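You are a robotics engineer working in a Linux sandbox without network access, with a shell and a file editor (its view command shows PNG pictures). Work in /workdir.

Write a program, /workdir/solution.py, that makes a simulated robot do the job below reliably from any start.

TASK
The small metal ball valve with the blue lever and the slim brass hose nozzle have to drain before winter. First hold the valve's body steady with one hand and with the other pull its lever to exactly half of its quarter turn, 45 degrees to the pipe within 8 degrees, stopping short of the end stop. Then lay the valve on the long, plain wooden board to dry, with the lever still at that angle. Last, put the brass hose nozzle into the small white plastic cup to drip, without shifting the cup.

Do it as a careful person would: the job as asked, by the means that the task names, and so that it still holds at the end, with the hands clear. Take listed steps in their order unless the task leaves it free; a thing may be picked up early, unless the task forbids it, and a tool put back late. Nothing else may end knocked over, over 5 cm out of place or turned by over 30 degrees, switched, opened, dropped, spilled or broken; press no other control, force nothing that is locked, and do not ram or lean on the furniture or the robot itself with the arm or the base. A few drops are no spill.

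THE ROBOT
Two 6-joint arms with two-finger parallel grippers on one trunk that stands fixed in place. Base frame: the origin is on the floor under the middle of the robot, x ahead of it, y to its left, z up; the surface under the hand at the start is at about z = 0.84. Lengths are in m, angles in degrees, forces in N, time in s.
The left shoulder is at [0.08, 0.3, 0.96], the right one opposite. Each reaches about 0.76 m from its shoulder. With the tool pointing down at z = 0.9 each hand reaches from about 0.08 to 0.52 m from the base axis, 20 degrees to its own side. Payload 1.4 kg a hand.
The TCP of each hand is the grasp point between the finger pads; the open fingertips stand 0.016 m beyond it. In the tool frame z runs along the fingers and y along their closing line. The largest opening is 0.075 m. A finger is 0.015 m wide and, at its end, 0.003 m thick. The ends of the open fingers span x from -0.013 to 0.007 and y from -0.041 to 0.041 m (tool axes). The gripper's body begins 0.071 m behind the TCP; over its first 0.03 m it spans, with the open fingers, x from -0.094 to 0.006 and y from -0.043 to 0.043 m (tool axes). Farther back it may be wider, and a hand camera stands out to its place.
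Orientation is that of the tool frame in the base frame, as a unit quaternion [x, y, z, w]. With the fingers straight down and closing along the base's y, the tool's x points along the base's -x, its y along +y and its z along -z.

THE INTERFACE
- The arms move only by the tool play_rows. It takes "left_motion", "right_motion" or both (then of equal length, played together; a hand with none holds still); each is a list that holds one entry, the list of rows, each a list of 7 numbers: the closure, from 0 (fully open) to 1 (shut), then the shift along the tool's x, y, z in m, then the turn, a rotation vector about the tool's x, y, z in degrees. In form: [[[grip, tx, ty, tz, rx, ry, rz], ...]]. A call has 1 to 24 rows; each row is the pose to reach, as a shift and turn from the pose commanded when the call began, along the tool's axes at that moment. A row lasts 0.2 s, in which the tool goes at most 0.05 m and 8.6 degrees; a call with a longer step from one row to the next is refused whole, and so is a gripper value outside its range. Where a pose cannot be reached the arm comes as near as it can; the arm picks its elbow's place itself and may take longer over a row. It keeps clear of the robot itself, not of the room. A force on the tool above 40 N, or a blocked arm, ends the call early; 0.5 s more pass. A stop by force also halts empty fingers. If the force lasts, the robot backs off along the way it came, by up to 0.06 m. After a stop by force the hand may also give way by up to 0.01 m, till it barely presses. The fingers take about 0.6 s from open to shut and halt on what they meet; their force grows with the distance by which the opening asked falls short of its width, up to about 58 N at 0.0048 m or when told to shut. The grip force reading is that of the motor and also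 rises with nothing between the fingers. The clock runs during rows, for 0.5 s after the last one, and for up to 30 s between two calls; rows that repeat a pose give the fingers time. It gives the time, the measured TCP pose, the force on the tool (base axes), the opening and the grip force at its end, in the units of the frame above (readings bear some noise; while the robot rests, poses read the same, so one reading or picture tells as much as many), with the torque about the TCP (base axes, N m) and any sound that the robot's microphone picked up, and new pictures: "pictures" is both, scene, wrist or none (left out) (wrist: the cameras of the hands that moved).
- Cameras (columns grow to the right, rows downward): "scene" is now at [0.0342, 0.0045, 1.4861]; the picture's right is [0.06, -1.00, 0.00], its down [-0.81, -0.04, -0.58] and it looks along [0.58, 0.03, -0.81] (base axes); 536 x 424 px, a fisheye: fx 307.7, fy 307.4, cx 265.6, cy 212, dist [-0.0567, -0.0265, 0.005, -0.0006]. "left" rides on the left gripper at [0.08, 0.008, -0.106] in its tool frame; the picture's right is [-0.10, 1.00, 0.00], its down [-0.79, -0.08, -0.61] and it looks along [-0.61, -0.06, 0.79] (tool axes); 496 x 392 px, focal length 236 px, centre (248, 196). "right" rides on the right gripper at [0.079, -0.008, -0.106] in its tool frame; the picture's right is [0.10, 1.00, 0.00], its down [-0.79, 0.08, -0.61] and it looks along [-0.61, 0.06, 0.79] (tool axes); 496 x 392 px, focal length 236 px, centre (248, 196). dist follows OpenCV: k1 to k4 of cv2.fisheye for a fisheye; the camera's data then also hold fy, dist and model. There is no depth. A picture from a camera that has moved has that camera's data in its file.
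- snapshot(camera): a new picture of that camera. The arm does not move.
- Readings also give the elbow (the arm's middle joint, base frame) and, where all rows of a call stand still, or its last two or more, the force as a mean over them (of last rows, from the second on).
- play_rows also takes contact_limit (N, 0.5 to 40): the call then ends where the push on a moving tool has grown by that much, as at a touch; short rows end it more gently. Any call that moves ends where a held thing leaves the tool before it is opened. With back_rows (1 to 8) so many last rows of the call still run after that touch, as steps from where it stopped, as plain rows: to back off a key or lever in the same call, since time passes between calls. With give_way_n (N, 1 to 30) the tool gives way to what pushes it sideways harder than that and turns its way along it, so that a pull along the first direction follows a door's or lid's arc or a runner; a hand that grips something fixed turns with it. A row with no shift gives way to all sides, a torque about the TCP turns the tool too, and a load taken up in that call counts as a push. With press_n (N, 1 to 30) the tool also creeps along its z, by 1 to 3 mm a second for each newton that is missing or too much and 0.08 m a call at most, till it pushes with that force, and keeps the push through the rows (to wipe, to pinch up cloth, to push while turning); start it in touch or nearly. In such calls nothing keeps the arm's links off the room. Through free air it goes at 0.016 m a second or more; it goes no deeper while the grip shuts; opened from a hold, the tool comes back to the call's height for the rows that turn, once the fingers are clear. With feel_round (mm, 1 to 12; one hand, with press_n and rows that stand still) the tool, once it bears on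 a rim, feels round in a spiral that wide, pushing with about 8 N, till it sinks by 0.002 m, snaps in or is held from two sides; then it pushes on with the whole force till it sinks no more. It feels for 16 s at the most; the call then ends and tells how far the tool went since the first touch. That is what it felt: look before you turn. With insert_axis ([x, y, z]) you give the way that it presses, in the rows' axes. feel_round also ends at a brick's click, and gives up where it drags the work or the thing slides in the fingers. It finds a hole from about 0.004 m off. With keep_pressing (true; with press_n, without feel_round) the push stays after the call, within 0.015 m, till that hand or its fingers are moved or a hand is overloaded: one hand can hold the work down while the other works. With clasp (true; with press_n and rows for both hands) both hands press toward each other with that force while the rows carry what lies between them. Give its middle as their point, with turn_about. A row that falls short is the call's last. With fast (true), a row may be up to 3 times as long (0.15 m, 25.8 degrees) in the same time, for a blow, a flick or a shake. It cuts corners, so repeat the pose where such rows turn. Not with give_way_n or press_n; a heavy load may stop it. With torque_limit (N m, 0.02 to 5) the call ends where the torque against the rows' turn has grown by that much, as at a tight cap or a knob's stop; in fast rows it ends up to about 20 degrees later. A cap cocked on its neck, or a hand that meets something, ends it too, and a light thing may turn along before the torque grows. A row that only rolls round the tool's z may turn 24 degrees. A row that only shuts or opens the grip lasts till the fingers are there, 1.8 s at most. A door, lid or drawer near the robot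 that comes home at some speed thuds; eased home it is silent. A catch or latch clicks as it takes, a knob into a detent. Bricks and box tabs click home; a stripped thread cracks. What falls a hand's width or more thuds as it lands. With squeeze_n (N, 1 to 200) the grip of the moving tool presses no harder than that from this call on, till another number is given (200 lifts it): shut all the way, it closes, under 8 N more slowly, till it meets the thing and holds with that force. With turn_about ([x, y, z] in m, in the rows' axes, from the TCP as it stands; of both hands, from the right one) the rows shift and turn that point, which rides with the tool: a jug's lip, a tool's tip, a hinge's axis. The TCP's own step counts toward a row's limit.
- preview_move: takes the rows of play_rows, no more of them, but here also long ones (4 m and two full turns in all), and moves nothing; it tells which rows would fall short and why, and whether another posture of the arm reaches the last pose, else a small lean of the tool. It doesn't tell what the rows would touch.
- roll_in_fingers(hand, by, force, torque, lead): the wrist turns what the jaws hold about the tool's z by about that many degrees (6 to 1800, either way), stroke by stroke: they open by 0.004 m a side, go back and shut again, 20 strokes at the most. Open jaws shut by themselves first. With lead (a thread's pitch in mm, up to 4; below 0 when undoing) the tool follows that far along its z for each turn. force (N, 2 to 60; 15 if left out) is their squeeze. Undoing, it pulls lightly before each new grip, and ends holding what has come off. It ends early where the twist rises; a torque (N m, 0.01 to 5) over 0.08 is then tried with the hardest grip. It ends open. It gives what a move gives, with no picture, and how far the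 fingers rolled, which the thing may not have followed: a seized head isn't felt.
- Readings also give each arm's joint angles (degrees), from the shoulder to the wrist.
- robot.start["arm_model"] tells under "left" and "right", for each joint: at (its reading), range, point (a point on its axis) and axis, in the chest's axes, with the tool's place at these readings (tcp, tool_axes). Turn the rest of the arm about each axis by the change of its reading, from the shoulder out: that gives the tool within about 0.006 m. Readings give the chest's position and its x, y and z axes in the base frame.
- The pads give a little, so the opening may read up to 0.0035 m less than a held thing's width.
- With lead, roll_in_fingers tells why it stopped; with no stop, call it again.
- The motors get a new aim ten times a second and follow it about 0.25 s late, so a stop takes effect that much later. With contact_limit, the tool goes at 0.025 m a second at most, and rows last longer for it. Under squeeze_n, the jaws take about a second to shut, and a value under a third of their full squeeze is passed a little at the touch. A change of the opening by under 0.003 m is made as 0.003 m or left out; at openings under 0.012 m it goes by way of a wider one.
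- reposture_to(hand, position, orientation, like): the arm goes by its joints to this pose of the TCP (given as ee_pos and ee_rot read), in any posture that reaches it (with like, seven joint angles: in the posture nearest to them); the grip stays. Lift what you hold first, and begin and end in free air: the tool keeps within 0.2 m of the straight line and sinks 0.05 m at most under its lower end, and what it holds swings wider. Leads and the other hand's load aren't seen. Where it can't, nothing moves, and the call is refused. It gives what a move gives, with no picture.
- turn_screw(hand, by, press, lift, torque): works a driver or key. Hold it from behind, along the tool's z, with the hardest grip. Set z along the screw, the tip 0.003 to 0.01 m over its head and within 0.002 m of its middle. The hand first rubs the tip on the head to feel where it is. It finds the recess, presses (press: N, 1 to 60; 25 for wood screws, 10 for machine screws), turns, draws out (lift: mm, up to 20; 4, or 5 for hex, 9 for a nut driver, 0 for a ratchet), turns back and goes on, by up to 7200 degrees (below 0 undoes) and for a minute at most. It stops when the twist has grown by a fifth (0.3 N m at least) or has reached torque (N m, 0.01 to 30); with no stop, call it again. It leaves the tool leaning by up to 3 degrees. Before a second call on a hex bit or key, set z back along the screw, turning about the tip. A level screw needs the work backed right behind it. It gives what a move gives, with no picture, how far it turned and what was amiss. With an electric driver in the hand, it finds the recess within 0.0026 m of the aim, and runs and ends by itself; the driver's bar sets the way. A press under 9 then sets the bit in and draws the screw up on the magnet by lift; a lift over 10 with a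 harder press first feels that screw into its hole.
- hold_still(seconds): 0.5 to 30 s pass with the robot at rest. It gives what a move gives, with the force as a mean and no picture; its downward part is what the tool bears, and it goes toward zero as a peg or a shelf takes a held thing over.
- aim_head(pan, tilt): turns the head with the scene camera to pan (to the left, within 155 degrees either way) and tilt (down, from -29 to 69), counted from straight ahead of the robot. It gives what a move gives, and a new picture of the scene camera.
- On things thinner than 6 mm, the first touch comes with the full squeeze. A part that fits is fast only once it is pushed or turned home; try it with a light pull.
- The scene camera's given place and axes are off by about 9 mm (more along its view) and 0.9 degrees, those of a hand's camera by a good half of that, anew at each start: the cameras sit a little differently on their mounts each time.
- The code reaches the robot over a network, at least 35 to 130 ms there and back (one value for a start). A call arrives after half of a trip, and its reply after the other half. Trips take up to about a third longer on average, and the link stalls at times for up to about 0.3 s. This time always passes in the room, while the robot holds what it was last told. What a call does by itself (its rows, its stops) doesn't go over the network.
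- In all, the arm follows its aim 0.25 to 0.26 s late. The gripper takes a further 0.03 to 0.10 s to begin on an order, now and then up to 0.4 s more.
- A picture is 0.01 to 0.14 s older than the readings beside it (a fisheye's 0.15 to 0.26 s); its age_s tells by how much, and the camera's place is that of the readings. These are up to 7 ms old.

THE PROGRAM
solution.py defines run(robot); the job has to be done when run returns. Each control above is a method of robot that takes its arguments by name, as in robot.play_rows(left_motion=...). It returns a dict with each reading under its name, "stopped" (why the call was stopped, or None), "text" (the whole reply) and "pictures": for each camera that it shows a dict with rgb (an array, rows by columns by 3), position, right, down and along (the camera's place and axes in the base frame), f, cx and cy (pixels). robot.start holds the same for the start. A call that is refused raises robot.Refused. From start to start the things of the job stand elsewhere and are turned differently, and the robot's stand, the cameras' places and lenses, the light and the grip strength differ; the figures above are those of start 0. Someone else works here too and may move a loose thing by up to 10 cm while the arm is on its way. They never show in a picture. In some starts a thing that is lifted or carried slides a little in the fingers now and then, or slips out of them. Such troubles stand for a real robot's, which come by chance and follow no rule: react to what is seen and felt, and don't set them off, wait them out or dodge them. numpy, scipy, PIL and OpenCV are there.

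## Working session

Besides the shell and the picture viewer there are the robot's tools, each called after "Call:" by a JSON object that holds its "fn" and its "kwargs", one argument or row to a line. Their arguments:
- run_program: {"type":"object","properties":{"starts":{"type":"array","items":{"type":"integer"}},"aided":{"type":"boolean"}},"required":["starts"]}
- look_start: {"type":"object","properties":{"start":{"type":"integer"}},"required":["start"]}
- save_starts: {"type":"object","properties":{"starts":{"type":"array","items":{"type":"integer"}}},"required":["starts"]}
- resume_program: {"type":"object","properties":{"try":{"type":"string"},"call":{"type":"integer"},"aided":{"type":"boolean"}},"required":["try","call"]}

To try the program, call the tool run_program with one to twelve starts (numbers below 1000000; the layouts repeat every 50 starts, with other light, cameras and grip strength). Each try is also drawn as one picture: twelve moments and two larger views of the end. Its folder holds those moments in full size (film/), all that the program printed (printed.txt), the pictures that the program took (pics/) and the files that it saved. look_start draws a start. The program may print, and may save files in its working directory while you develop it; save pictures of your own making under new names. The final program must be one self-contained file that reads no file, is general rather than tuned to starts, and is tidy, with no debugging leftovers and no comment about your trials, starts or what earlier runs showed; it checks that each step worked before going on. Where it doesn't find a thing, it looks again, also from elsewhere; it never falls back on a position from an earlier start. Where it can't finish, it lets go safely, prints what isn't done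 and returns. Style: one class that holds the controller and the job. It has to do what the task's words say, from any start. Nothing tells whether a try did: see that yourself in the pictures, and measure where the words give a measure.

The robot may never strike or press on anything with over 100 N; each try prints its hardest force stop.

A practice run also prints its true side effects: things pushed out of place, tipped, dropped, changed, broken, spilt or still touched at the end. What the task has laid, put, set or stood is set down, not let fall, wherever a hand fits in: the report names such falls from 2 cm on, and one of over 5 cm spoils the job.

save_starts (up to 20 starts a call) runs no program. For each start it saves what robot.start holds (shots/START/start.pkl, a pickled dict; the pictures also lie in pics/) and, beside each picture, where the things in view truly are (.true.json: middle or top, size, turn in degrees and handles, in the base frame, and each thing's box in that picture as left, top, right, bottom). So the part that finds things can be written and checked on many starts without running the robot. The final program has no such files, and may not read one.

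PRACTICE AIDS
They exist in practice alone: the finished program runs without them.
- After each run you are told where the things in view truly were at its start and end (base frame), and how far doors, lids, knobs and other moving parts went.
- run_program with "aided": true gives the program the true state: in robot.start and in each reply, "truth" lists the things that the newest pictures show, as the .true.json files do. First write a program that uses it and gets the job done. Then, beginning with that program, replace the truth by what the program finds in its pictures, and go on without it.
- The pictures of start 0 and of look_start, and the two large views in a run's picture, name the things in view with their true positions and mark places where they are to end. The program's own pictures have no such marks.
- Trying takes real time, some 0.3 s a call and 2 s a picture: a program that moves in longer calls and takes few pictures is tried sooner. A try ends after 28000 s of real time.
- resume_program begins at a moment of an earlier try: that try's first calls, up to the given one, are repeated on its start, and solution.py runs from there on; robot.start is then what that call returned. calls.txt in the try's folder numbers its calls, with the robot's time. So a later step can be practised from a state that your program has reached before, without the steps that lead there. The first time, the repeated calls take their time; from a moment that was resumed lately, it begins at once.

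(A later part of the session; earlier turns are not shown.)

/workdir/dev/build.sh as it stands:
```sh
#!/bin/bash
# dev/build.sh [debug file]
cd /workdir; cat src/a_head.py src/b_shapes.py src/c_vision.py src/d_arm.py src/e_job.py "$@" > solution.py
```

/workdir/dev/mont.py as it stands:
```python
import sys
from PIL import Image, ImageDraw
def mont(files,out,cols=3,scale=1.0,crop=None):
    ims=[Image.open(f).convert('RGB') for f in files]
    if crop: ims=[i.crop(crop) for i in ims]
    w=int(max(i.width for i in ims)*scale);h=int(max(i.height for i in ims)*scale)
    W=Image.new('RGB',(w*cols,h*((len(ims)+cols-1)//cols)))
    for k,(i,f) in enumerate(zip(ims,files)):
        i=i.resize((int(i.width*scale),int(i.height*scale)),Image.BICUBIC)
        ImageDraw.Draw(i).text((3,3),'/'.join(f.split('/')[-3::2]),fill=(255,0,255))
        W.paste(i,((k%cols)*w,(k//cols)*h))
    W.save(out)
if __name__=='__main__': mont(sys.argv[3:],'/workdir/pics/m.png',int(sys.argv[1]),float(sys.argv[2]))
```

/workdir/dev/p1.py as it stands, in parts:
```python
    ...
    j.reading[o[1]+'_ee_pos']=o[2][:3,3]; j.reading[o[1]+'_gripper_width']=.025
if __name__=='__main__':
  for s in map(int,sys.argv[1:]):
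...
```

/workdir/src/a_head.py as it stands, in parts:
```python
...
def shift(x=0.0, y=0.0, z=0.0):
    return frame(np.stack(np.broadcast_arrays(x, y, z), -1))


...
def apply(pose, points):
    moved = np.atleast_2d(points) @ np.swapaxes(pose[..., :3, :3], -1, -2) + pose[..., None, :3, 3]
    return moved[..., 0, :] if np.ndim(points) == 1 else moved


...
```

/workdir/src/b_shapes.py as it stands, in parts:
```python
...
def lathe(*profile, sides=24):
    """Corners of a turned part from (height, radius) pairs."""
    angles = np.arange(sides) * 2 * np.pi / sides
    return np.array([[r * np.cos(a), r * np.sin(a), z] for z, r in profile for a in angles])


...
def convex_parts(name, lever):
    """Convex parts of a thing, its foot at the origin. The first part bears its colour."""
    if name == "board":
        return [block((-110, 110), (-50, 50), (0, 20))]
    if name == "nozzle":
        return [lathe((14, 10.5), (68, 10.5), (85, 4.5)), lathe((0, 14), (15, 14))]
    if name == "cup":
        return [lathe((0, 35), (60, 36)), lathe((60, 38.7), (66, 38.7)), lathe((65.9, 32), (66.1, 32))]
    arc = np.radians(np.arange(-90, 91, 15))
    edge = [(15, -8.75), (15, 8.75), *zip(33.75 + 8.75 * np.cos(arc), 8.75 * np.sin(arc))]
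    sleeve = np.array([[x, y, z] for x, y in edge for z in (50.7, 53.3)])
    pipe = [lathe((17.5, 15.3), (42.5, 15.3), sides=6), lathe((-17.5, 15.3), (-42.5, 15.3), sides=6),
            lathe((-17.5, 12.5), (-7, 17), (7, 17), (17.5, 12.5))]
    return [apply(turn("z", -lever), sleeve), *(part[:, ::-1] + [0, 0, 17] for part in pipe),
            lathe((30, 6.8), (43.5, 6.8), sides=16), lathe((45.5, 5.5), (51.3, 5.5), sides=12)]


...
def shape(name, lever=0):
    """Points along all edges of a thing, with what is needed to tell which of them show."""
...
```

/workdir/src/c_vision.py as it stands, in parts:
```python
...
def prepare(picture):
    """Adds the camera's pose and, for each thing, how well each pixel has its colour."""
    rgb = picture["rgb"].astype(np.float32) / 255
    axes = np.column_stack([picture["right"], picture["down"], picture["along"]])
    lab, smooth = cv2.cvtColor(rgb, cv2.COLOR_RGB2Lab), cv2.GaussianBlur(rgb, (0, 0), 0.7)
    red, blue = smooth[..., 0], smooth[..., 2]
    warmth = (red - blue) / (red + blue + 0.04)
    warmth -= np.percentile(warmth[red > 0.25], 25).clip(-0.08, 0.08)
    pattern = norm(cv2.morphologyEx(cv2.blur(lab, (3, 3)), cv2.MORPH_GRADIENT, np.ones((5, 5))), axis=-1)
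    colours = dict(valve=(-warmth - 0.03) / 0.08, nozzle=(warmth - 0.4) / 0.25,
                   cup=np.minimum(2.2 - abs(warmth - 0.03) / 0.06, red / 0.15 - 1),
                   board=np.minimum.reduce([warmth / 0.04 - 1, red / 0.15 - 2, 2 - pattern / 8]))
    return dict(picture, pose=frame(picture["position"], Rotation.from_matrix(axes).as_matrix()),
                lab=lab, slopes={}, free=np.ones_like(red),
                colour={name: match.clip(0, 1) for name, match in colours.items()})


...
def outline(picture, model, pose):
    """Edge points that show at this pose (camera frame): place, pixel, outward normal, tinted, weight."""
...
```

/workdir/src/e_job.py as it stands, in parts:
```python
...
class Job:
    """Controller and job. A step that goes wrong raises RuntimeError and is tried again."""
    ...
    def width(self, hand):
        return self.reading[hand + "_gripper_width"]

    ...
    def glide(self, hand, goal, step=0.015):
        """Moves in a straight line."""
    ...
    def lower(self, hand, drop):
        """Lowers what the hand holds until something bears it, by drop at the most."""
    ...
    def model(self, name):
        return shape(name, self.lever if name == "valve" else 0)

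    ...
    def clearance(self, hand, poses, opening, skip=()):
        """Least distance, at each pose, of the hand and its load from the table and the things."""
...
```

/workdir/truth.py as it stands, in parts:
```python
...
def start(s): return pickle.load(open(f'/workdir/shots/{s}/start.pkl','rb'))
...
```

```bash
cd /workdir; cat > dev/dbg.py <<'E'


# ======== development logging ========
import pickle, time, traceback
_LOG = open('log.txt', 'w'); _REC = []; _depth = [0]; _JOB = []
def _p(*a): print('  ' * _depth[0] + ' '.join(map(str, a)), file=_LOG, flush=True)
def _s(x):
    if isinstance(x, np.ndarray) and x.shape == (4, 4):
        return '[%d %d %d|%d %d %d]' % (*np.round(x[:3, 3] * 1000), *np.round(Rotation.from_matrix(x[:3, :3]).as_euler('ZYX', degrees=True)))
    if isinstance(x, np.ndarray): return str(np.round(x, 3).tolist()) if x.size < 8 else 'arr'
    if isinstance(x, dict): return '{}'
    if isinstance(x, (tuple, list)): return '(' + ' '.join(map(_s, x)) + ')'
    if isinstance(x, float): return '%.3f' % x
    return str(x)
def _wrap(name, quiet=False):
    f = getattr(Job, name, None)
    if f is None: return
    def g(self, *a, **k):
        _JOB[:] = [self]
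        if not quiet: _p('>', name, *map(_s, a), 't=%.0f' % self.reading['t'], '#%d' % _N[0]); _depth[0] += 1
        try: r = f(self, *a, **k)
        except Exception as e:
            _p('! %s: %r' % (name, e)); raise
        finally:
            if not quiet: _depth[0] -= 1
        if name in ('settle', 'travel'):
            _p(name, a[0][0], _s(a[1]), 'miss', np.round((self.pose(a[0]) - a[1])[:3, 3] * 1000).astype(int).tolist(), 'clear %d' % (1000 * self.clearance(a[0], self.pose(a[0]), self.width(a[0]))), '#%d' % _N[0])
        elif name == 'grip': _p('grip', a[0][0], self.width(a[0]))
        elif name == 'calibrate': _p('mount', np.round(self.mount[a[0]] * 1000, 1))
        elif name == 'check_hold': _p('hold', _s(inv(self.held[a[0]][1])))
        elif name == 'read_lever': _p('lever', self.lever)
        elif name == 'survey': _p(*[n + _s(t) for n, t in self.things.items()])
        elif name == 'view': _p('head_error', _s(self.head_error), _s(self.things[a[1]]))
        elif name == 'choose_grasp':
            if not _busy[0]: _p(name, _s(r))
        elif r is not None: _p('=', name, _s(r))
        return r
    setattr(Job, name, g)
_busy = [0]; _N = [0]
def _mute(name):
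    f = getattr(Job, name, None)
    if f is None: return
    def g(self, *a, **k):
        _busy[0] += 1
        try: return f(self, *a, **k)
        finally: _busy[0] -= 1
    setattr(Job, name, g)
for _n in 'choose_spot choose_rest choose_nudge'.split(): _mute(_n)
for _n in 'survey view pick nudge set_down lower set_lever pull_lever lay_valve drain_valve drain_nozzle put_nozzle recover'.split(): _wrap(_n)
for _n in 'calibrate settle travel grip check_hold read_lever choose_grasp choose_spot choose_rest choose_posture choose_nudge'.split(): _wrap(_n, True)
_search = search
def search(picture, model, poses, *a, **k):
    score, pose = _search(picture, model, poses, *a, **k)
    _REC.append(dict(pic={k: v for k, v in picture.items() if k not in ('lab', 'slopes', 'colour', 'free')}, free=picture['free'].astype(bool), name=model['name'],
                     lever=_JOB[0].lever if _JOB else 0, poses=poses if len(poses) < 40 else None, args=a, pose=pose, score=score))
    mid = model['middle']; near = min(poses, key=lambda T: norm(apply(T, mid) - apply(pose, mid)) + norm(T[:3, :3] - pose[:3, :3]) / 20)
    _p('fit%d' % (len(_REC) - 1), model['name'], '%.2f' % score, _s(pose), 'd', np.round((apply(pose, mid) - apply(poses[len(poses) // 2] if len(poses) < 40 else near, mid)) * 1000).astype(int).tolist())
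    return score, pose
class _Robot:
    def __init__(self, robot): self._r = robot; self.start = robot.start; self.Refused = robot.Refused; self._seen = {}
    def __getattr__(self, name):
        def call(**k):
            r = getattr(self._r, name)(**k); _N[0] += 1
            for l in r['text'].split('\n'):
                if 'short' in l or 'sound' in l.lower() or 'heard' in l: _p('~', l[:150])
            if r.get('stopped'): _p('~ STOP', r['stopped'])
            if name == 'play_rows' and _depth[0] and _TRACE[0]:
                h = 'left' if 'left_motion' in k else 'right'; _p('.', np.round(np.array(r[h + '_ee_pos']) * 1000, 1).tolist(), r[h + '_wrist_force'], r[h + '_moment'])
            for t in r.get('truth', []):
                n = t['name']
                if n in ('ball valve', 'ball valve lever', 'hose nozzle', 'mixing cup', 'oak shelf board'):
                    v = t['now'] if 'now' in t else (t['centre'], t['yaw'], t['tilt'])
                    if self._seen.get(n) != v: _p('   TRUE', n, v); self._seen[n] = v
            return r
        return call
_TRACE = [0]
_lower = Job.lower
def _lower2(self, *a, **k):
    _TRACE[0] = 1
    try: return _lower(self, *a, **k)
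    finally: _TRACE[0] = 0
Job.lower = _lower2
_run = run
def run(robot):
    try: _run(_Robot(robot))
    except Exception: _p(traceback.format_exc()[-700:]); print(traceback.format_exc()[-300:])
    finally: pickle.dump(_REC, open('rec.pkl', 'wb'))
E
cat > dev/fits.py <<'E'
# python3 dev/fits.py run idx... -> overlay montage
import sys,pickle,glob; sys.path.insert(0,'/workdir')
for f in ('a_head','b_shapes','c_vision'): exec(open(f'/workdir/src/{f}.py').read())
def load(run): return pickle.load(open(glob.glob(f'/workdir/runs/*{run}*')[0]+'/rec.pkl','rb'))
def pic(r):
    p=prepare(r['pic']); p['pose']=r['pic']['pose']; p['free']=r['free'].astype(np.float32); return p
def tile(r,label,pose=None,W=380,H=380):
    p=pic(r); M=shape(r['name'],r['lever'] if r['name']=='valve' else 0); T=inv(p['pose'])@(r['pose'] if pose is None else pose)
    u=outline(p,M,T)[1]; c=(u.min(0)+u.max(0))/2; k=min(5,W/max(60,1.5*np.ptp(u,axis=0).max())); k=max(k,.8)
    c=c.clip([W/k/3,H/k/3],[p['rgb'].shape[1]-W/k/3,p['rgb'].shape[0]-H/k/3])
    A=np.array([[k,0,W/2-k*c[0]],[0,k,H/2-k*c[1]]]); rgb=p['rgb'].copy(); rgb[...,1][~r['free']]//=2; rgb[...,1][~r['free']]+=40
    im=cv2.warpAffine(rgb,A,(W,H),flags=cv2.INTER_CUBIC)
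    for q in u*k+A[:,2]: cv2.circle(im,(int(q[0]*16),int(q[1]*16)),16,(255,0,255),-1,cv2.LINE_AA,4)
    cv2.putText(im,label,(3,15),0,.5,(255,0,0),1,16); return im[...,::-1]
def sheet(t,cols=4):
    cols=min(cols,len(t)); t+=[t[0]*0]*(-len(t)%cols); cv2.imwrite('/workdir/pics/m.png',np.vstack([np.hstack(t[i:i+cols]) for i in range(0,len(t),cols)]))
if __name__=='__main__':
    t=[]
    for a in sys.argv[1:]:
        if '_' in a: R=load(a); run=a
        else: t.append(tile(R[int(a)],f"{run} {a} {R[int(a)]['score']:.2f}"))
    sheet(t)
E
dev/build.sh dev/dbg.py
```

```text
(no output)
```

Call:
{"fn": "run_program", "kwargs": {
  "starts": [3],
  "aided": true
}}

```text
start 3: the program ran to its end; ended at 25 s after 17 calls; force stops 0; side effects: none; picture: runs/013_start3/film.png
truly, at the start (base frame, m): ball valve middle [0.552, -0.052, 0.862], turned 2.0 degrees; ball valve lever middle [0.567, -0.051, 0.888], turned to 0.0 degrees (shut 90.0, open 0.0); oak shelf board middle [0.4, 0.153, 0.85], turned 74.0 degrees; hose nozzle middle [0.51, 0.132, 0.882], turned -180.0 degrees; mixing cup middle [0.569, 0.242, 0.873], turned 83.0 degrees; chore list middle [0.535, -0.23, 0.84], its own corners [[0.584, -0.156, 0.84], [0.474, -0.165, 0.84], [0.486, -0.305, 0.84], [0.596, -0.295, 0.84]], 100% lying open; trailer hubcap middle [0.44, -0.5, 0.853], turned -90.0 degrees; wheel cloth middle [0.677, -0.397, 0.843], its own corners [[0.746, -0.472, 0.844], [0.749, -0.333, 0.843], [0.611, -0.325, 0.845], [0.608, -0.464, 0.843]], 100% lying open; waxing brush middle [0.681, 0.157, 0.882], turned 90.0 degrees; tin of paste wax middle [0.73, -0.21, 0.853], turned 90.0 degrees; sanding block middle [0.74, -0.05, 0.855], turned 90.0 degrees;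 spray bottle middle [0.75, -0.55, 0.975], turned -70.0 degrees; spray bottle trigger middle [0.737, -0.516, 1.065], turned to -0.0 degrees (shut 0.0, open 20.0)
truly, at the end (base frame, m): ball valve middle [0.552, -0.052, 0.862], turned 2.0 degrees; ball valve lever middle [0.567, -0.051, 0.888], turned to 0.0 degrees (shut 90.0, open 0.0); oak shelf board middle [0.4, 0.153, 0.85], turned 74.0 degrees; hose nozzle middle [0.51, 0.132, 0.882], turned -180.0 degrees; mixing cup middle [0.569, 0.242, 0.873], turned 83.0 degrees; chore list middle [0.535, -0.23, 0.84], its own corners [[0.584, -0.156, 0.84], [0.474, -0.165, 0.84], [0.486, -0.305, 0.84], [0.596, -0.295, 0.84]], 100% lying open; sanding block middle [0.74, -0.05, 0.855], turned 90.0 degrees; tin of paste wax middle [0.73, -0.21, 0.853], turned 90.0 degrees; waxing brush middle [0.681, 0.157, 0.882], turned 90.0 degrees; wheel cloth middle [0.677, -0.397, 0.843], its own corners [[0.746, -0.472, 0.844], [0.749, -0.333, 0.843], [0.611, -0.325, 0.845], [0.608, -0.464, 0.843]], 100% lying open
truly, parts that move: ball valve lever turns from 90 (shut) to 0 (open) degrees: 0 at the start, 0 to 0 on the way, 0 at the end; spray bottle trigger turns from 0 (shut) to 20 (open) degrees: -0 at the start, -0 to -0 on the way, -0 at the end
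   try: r = f(self, *a, **k)
             ~^^^^^^^^^^^^^^^
  File "solution.py", line 700, in pick
    seen = self.sight(self.look(hand), name, seen, 0.025)
  File "solution.py", line 540, in sight
    raise RuntimeError(f"the {name} is not where it was")
RuntimeError: the valve is not where it was
```

```bash
cd /workdir; head -50 runs/013_start3/log.txt | cut -c1-170; python3 dev/fits.py 013_ 0 1 2 3 4 5
```

```text
   TRUE ball valve ([0.552, -0.052, 0.862], 2.0, 0)
   TRUE ball valve lever 0.0
   TRUE oak shelf board ([0.4, 0.153, 0.85], 74.0, 0)
   TRUE hose nozzle ([0.51, 0.132, 0.882], -180.0, 0)
   TRUE mixing cup ([0.569, 0.242, 0.873], 83.0, 0)
travel l [400 200 1010|160 10 180] miss [1, 1, -7] clear 146 #1
travel l [330 360 1030|180 10 180] miss [2, -1, 6] clear 179 #3
mount [-3.6 -6.   0.4]
travel r [400 -200 1010|-160 10 -180] miss [-1, -4, -4] clear 149 #4
travel r [330 -360 1030|180 10 180] miss [5, 3, 2] clear 174 #6
mount [ 6.1  1.  -5.6]
> drain_valve t=9 #6
  > survey (valve board nozzle cup) t=9 #6
    fit0 valve 0.51 [542 -50 840|2 0 0] d [32, 30, 0]
    fit1 board 0.57 [388 154 840|74 0 0] d [38, -6, 0]
    fit2 nozzle 0.57 [497 135 840|0 0 0] d [-13, -25, 0]
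    fit3 cup 0.66 [556 244 840|1 0 0] d [-34, 4, 0]
  valve[542 -50 840|2 0 0] board[388 154 840|74 0 0] nozzle[497 135 840|0 0 0] cup[556 244 840|1 0 0]
  > pick valve t=10 #8
    choose_grasp (0.004 right [511 -51 861|-178 40 -180] 0.075 True)
    > view right valve 2.155 t=10 #8
      travel r [472 -53 985|-178 28 -180] miss [-8, -1, 6] clear 89 #9
      fit4 valve 0.59 [555 -57 836|0 1 1] d [14, -7, -4]
    head_error [-0.014, 0.007, 0.0] [555 -57 840|0 0 0]
    choose_grasp (0.004 right [524 -57 861|180 40 180] 0.075 True)
    travel r [489 -57 918|180 40 180] miss [4, 2, -8] clear 21 #11
    fit5 valve 0.57 [553 -53 839|0 1 1] d [-2, 3, -1]
    settle r [507 -54 881|179 39 179] miss [-1, 0, 0] clear 19 #14
    fit6 valve 0.33 [553 -55 839|-1 1 2] d [0, -2, 0]
    settle r [522 -55 860|178 39 178] miss [-2, -1, -1] clear 1 #16
    fit7 valve 0.17 [554 -54 840|-1 0 3] d [1, 1, 1]
    ! pick: RuntimeError('the valve is not where it was')
  ! drain_valve: RuntimeError('the valve is not where it was')
 836, in run
    self.drain_valve()
    ~~~~~~~~~~~~~~~~^^
  File "solution.py", line 862, in g
    try: r = f(self, *a, **k)
             ~^^^^^^^^^^^^^^^
  File "solution.py", line 803, in drain_valve
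    self.fetch("valve")
    ~~~~~~~~~~^^^^^^^^^
  File "solution.py", line 718, in fetch
    hand, direct = self.pick(name)
                   ~~~~~~~~~^^^^^^
  File "solution.py", line 862, in g
    try: r = f(self, *a, **k)
             ~^^^^^^^^^^^^^^^
  File "solution.py", line 700, in pick
    seen = self.sight(self.look(hand), name, seen, 0.025)
```

View /workdir/pics/m.png

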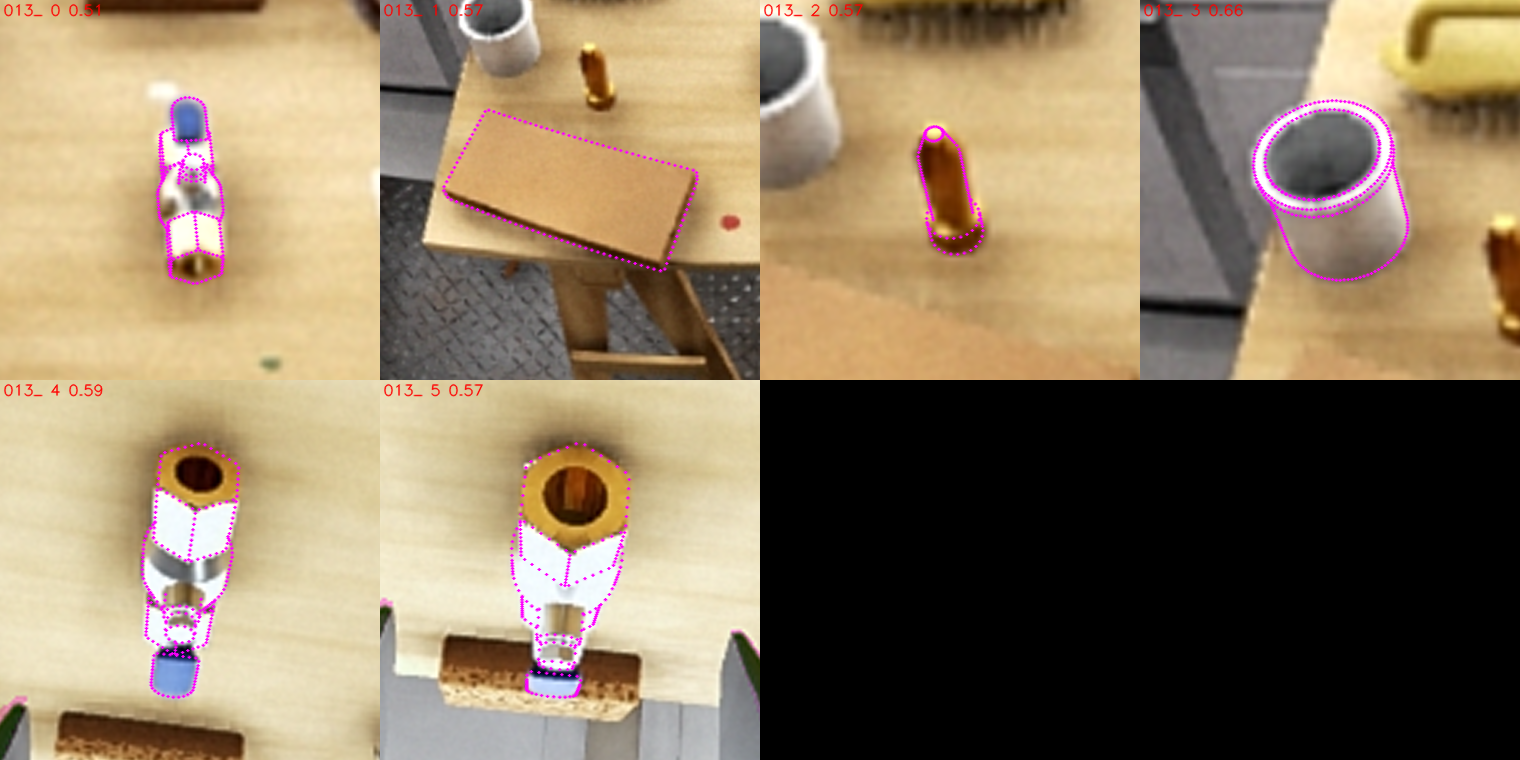

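```bash
cd /workdir; python3 - <<'E'
p='src/c_vision.py'; s=open(p).read()
s=s.replace("""    return dict(picture, pose=""","""    if "dist" not in picture:  # a hand camera often sees the lever edge-on
        colours["valve"] = colours["valve"].clip(0.7)
    return dict(picture, pose=""")
open(p,'w').write(s)
p='src/b_shapes.py'; s=open(p).read()
s=s.replace("""            lathe((-17.5, 12.5), (-7, 17), (7, 17), (17.5, 12.5))]""","""            lathe((-17.5, 12.5), (-7, 17), (7, 17), (17.5, 12.5)), lathe((-42.6, 7.8), (42.6, 7.8), sides=16)]""")
open(p,'w').write(s)
E
dev/build.sh dev/dbg.py
```

```text
(no output)
```

Call:
{"fn": "run_program", "kwargs": {
  "starts": [3],
  "aided": true
}}

```text
start 3: the program ran to its end; ended at 29 s after 21 calls; force stops 0; side effects: none; picture: runs/014_start3/film.png
truly, at the start (base frame, m): ball valve middle [0.552, -0.052, 0.862], turned 2.0 degrees; ball valve lever middle [0.567, -0.051, 0.888], turned to 0.0 degrees (shut 90.0, open 0.0); oak shelf board middle [0.4, 0.153, 0.85], turned 74.0 degrees; hose nozzle middle [0.51, 0.132, 0.882], turned -180.0 degrees; mixing cup middle [0.569, 0.242, 0.873], turned 83.0 degrees; chore list middle [0.535, -0.23, 0.84], its own corners [[0.584, -0.156, 0.84], [0.474, -0.165, 0.84], [0.486, -0.305, 0.84], [0.596, -0.295, 0.84]], 100% lying open; trailer hubcap middle [0.44, -0.5, 0.853], turned -90.0 degrees; wheel cloth middle [0.677, -0.397, 0.843], its own corners [[0.746, -0.472, 0.844], [0.749, -0.333, 0.843], [0.611, -0.325, 0.845], [0.608, -0.464, 0.843]], 100% lying open; waxing brush middle [0.681, 0.157, 0.882], turned 90.0 degrees; tin of paste wax middle [0.73, -0.21, 0.853], turned 90.0 degrees; sanding block middle [0.74, -0.05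, 0.855], turned 90.0 degrees; spray bottle middle [0.75, -0.55, 0.975], turned -70.0 degrees; spray bottle trigger middle [0.737, -0.516, 1.065], turned to -0.0 degrees (shut 0.0, open 20.0)
truly, at the end (base frame, m): ball valve middle [0.539, -0.055, 0.863], turned -5.0 degrees; ball valve lever middle [0.554, -0.055, 0.888], turned to 0.0 degrees (shut 90.0, open 0.0); oak shelf board middle [0.4, 0.153, 0.85], turned 74.0 degrees; hose nozzle middle [0.51, 0.132, 0.882], turned -180.0 degrees; mixing cup middle [0.569, 0.242, 0.873], turned 83.0 degrees; chore list middle [0.535, -0.23, 0.84], its own corners [[0.584, -0.156, 0.84], [0.474, -0.165, 0.84], [0.486, -0.305, 0.84], [0.596, -0.295, 0.84]], 100% lying open; sanding block middle [0.74, -0.05, 0.855], turned 90.0 degrees; waxing brush middle [0.681, 0.157, 0.882], turned 90.0 degrees; tin of paste wax middle [0.73, -0.21, 0.853], turned 90.0 degrees; wheel cloth middle [0.677, -0.397, 0.843], its own corners [[0.746, -0.472, 0.844], [0.749, -0.333, 0.843], [0.611, -0.325, 0.845], [0.608, -0.464, 0.843]], 100% lying open
truly, parts that move: ball valve lever turns from 90 (shut) to 0 (open) degrees: 0 at the start, 0 to 0 on the way, 0 at the end; spray bottle trigger turns from 0 (shut) to 20 (open) degrees: -0 at the start, -0 to -0 on the way, -0 at the end
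        ~^^^^^^^^^^^^^^^
  File "solution.py", line 683, in check_hold
    seen = self.sight(picture or self.look(hand), name, self.pose(hand) @ hold, 0.01)
  File "solution.py", line 542, in sight
    raise RuntimeError(f"the {name} is not where it was")
RuntimeError: the valve is not where it was
```

```bash
cd /workdir; sed -n '24,40p' runs/014_start3/log.txt | cut -c1-170; python3 dev/fits.py 014_ 6 7 8
```

```text
    head_error [-0.012, 0.008, 0.0] [554 -57 840|0 0 0]
    choose_grasp (0.004 right [523 -57 861|180 40 -180] 0.075 True)
    travel r [487 -57 918|180 40 -180] miss [2, 0, -9] clear 22 #11
    fit5 valve 0.61 [551 -55 839|-1 2 1] d [-1, 2, -1]
    settle r [505 -55 881|179 38 179] miss [0, 2, 2] clear 18 #14
    fit6 valve 0.44 [551 -54 840|-1 1 2] d [-1, 0, 0]
    settle r [520 -55 862|177 39 177] miss [2, 1, 1] clear 4 #17
    fit7 valve 0.43 [551 -54 841|-1 1 2] d [0, 0, 1]
    settle r [521 -54 862|177 39 177] miss [2, 0, 1] clear 4 #18
    grip r 0.0258
       TRUE ball valve ([0.538, -0.056, 0.862], -5.0, 0)
       TRUE ball valve ([0.539, -0.055, 0.863], -5.0, 2)
    fit8 valve 0.23 [555 -56 853|2 1 1] d [5, 0, -15]
    ! check_hold: RuntimeError('the valve is not where it was')
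    ! pick: RuntimeError('the valve is not where it was')
  ! drain_valve: RuntimeError('the valve is not where it was')
e")
```

View /workdir/pics/m.png

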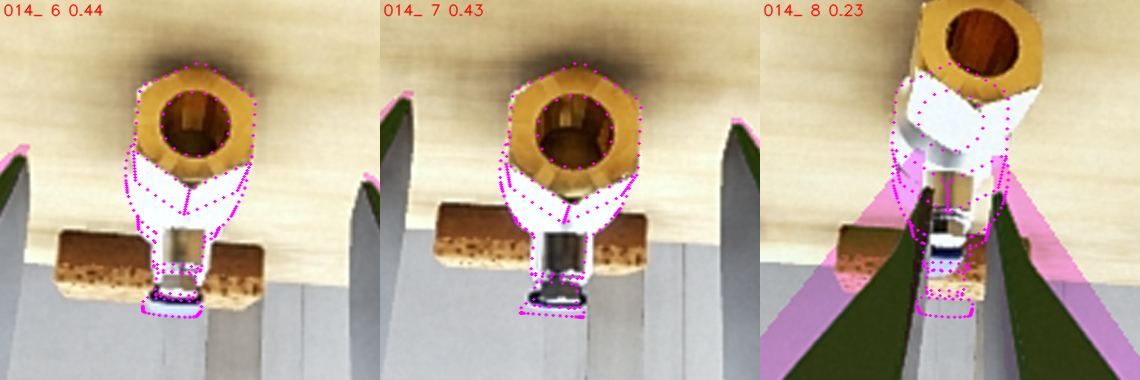

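```bash
cd /workdir; tail -4 runs/014_start3/calls.txt; ls runs/014_start3/film runs/014_start3/pics | tr '\n' ' '; python3 dev/mont.py 3 1 $(ls runs/014_start3/pics/*right.png | tail -2) $(ls runs/014_start3/film/* | tail -1)
```

```text
18 25.6 s snapshot
19 27.4 s play_rows
20 29.2 s play_rows
21 29.4 s snapshot
runs/014_start3/film: 00_0s.png 01_7s.png 02_7s.png 03_10s.png 04_10s.png 05_10s.png 06_10s.png 07_20s.png 08_20s.png 09_25s.png 10_25s.png 11_29s.png  runs/014_start3/pics: 000_left.json 000_left.png 000_right.json 000_right.png 000_scene.json 000_scene.png 002_left.json 002_left.png 006_right.json 006_right.png 008_scene.json 008_scene.png 009_scene.json 009_scene.png 012_right.json 012_right.png 014_right.json 014_right.png 017_right.json 017_right.png 021_right.json 021_right.png 024_right.json 024_right.png 
```

View /workdir/pics/m.png

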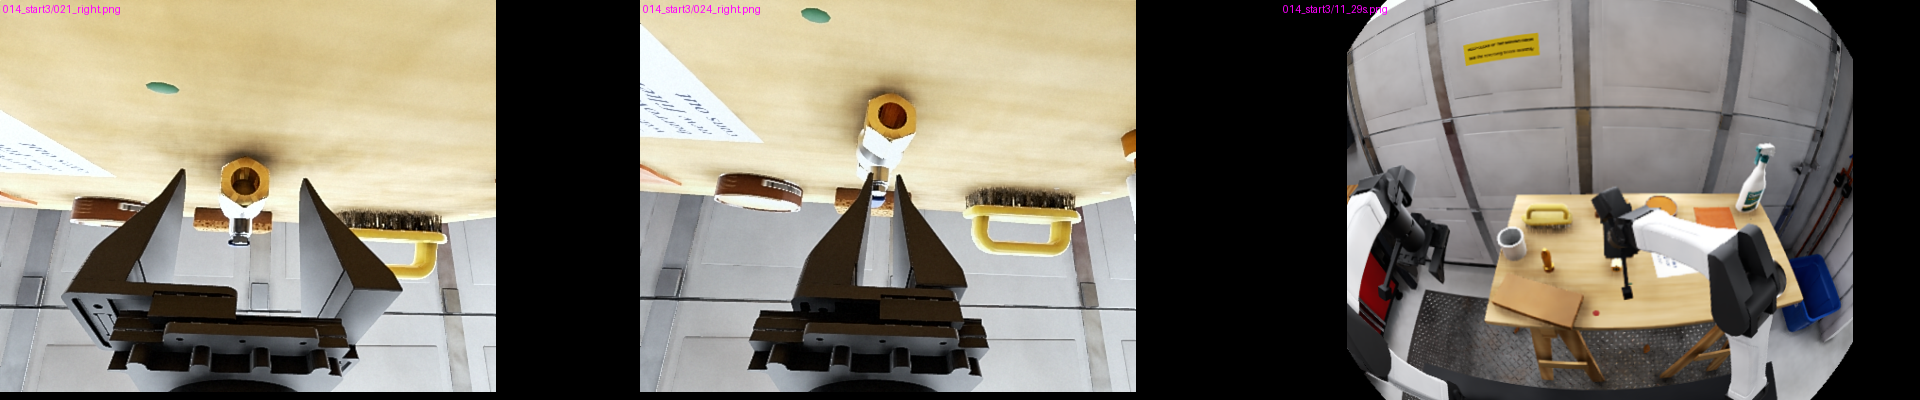

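```bash
cd /workdir; cat > dev/r1.py <<'E'

def run(robot):
    j=Job(robot); j.closure['right']=1.0
    print(robot.start['text'][:900])
    for k in range(3):
        j.glide('right',shift(z=0.045 if k==0 else .015)@j.pose('right'),step=.008); r=j.reading
        print(r['t'],r['right_ee_pos'],r['right_wrist_force'],r['right_moment'],r['right_gripper_width'],r['right_gripper_force'],r['stopped'],[(t['centre'],t['yaw'],t['tilt']) for t in r['truth'] if t['name']=='ball valve'])
        if k==0: print(r['text'][:500])
        robot.snapshot(camera='right')
E
dev/build.sh dev/r1.py
```

```text
(no output)
```

Call:
{"fn": "resume_program", "kwargs": {
  "try": "014_start3",
  "call": 19,
  "aided": true
}}

```text
start 3: the program crashed; ended at 30 s after 1 calls; force stops 0; side effects: none; picture: runs/015_start3/film.png
truly, at the start (base frame, m): ball valve middle [0.552, -0.052, 0.862], turned 2.0 degrees; ball valve lever middle [0.567, -0.051, 0.888], turned to 0.0 degrees (shut 90.0, open 0.0); oak shelf board middle [0.4, 0.153, 0.85], turned 74.0 degrees; hose nozzle middle [0.51, 0.132, 0.882], turned -180.0 degrees; mixing cup middle [0.569, 0.242, 0.873], turned 83.0 degrees; chore list middle [0.535, -0.23, 0.84], its own corners [[0.584, -0.156, 0.84], [0.474, -0.165, 0.84], [0.486, -0.305, 0.84], [0.596, -0.295, 0.84]], 100% lying open; trailer hubcap middle [0.44, -0.5, 0.853], turned -90.0 degrees; wheel cloth middle [0.677, -0.397, 0.843], its own corners [[0.746, -0.472, 0.844], [0.749, -0.333, 0.843], [0.611, -0.325, 0.845], [0.608, -0.464, 0.843]], 100% lying open; waxing brush middle [0.681, 0.157, 0.882], turned 90.0 degrees; tin of paste wax middle [0.73, -0.21, 0.853], turned 90.0 degrees; sanding block middle [0.74,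 -0.05, 0.855], turned 90.0 degrees; spray bottle middle [0.75, -0.55, 0.975], turned -70.0 degrees; spray bottle trigger middle [0.737, -0.516, 1.065], turned to -0.0 degrees (shut 0.0, open 20.0)
truly, at the end (base frame, m): ball valve middle [0.541, -0.057, 0.862], turned 4.0 degrees; ball valve lever middle [0.555, -0.056, 0.888], turned to 0.0 degrees (shut 90.0, open 0.0); oak shelf board middle [0.4, 0.153, 0.85], turned 74.0 degrees; hose nozzle middle [0.51, 0.132, 0.882], turned -180.0 degrees; mixing cup middle [0.569, 0.242, 0.873], turned 83.0 degrees; chore list middle [0.535, -0.23, 0.84], its own corners [[0.584, -0.156, 0.84], [0.474, -0.165, 0.84], [0.486, -0.305, 0.84], [0.596, -0.295, 0.84]], 100% lying open; sanding block middle [0.74, -0.05, 0.855], turned 90.0 degrees; waxing brush middle [0.681, 0.157, 0.882], turned 90.0 degrees; tin of paste wax middle [0.73, -0.21, 0.853], turned 90.0 degrees; wheel cloth middle [0.677, -0.397, 0.843], its own corners [[0.746, -0.472, 0.844], [0.749, -0.333, 0.843], [0.611, -0.325, 0.845], [0.608, -0.464, 0.843]], 100% lying open
truly, parts that move: ball valve lever turns from 90 (shut) to 0 (open) degrees: 0 at the start, 0 to 0 on the way, 0 at the end; spray bottle trigger turns from 0 (shut) to 20 (open) degrees: -0 at the start, -0 to -0 on the way, -0 at the end
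t: 27.4
left_ee_pos: [0.3302, 0.3589, 1.0347]
left_ee_rot: [0.0, 0.996, -0.002, 0.093]
left_wrist_force: [2.0, -0.3, 0.5]
left_mean force: [2.4, -0.08, 1.18]
left_moment: [0.04, -0.02, -0.01]
left_gripper_width: 0.0751
left_gripper_force: 0.2
left_joint angles: [-11.9, 2.0, 0.0, 89.0, 78.5, 87.6, -11.7]
left_elbow: [0.0888, 0.3061, 1.2238]
right_ee_pos: [0.5223, -0.054, 0.8624]
right_ee_rot: [0.013, 0.943, 0.015, 0.332]
right_wrist_force: [-5.3, -2.2, 0.7]
right_mean force: [-4.59, -2.44, 0.14]
right_moment: [0.0, -0.11, -0.01]
right_gripper_width: 0.0258
right_gripper_force: 58.4
right_joint angles: [31.6, 37.8, 0.0, 86.4, 20.8, 108.1, 27.5]
right_elbow: [0.2148, -0.2049, 1.168]
right joints allow a turn about the tool's z of: [90.0, -150.0]
chest position: [0.0001, -0.0, 0.9599]
chest axes: [[1.0, 0.0, 0.0], [0.0, 1.0, 0.0], [0.0, 0.0, 1.0]]
head pan, tilt: [-0.1, 42.1]
Traceback (most recent call last):
  File "solution.py", line 849, in run
    j.glide('right',shift(z=0.045 if k==0 else .015)@j.pose('right'),step=.008); r=j.reading
    ~~~~~~~^^^^^^^^^^^^^^^^^^^^^^^^^^^^^^^^^^^^^^^^^^^^^^^^^^^^^^^^^^^^^^^^^^^^
  File "solution.py", line 414, in glide
    self.play(hand, np.array([start @ from_vectors(place * k, rotation * k)
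    ~~~~~~~~~^^^^^^^^^^^^^^^^^^^^^^^^^^^^^^^^^^^^^^^^^^^^^^^^^^^^^^^^^^^^^^
  File "solution.py", line 406, in play
    raise RuntimeError(f"a move was stopped: {self.reading['stopped']}")
RuntimeError: a move was stopped: stopped in row 6 (right hand): the held thing left the tool; the commanded pose is now the measured one
```

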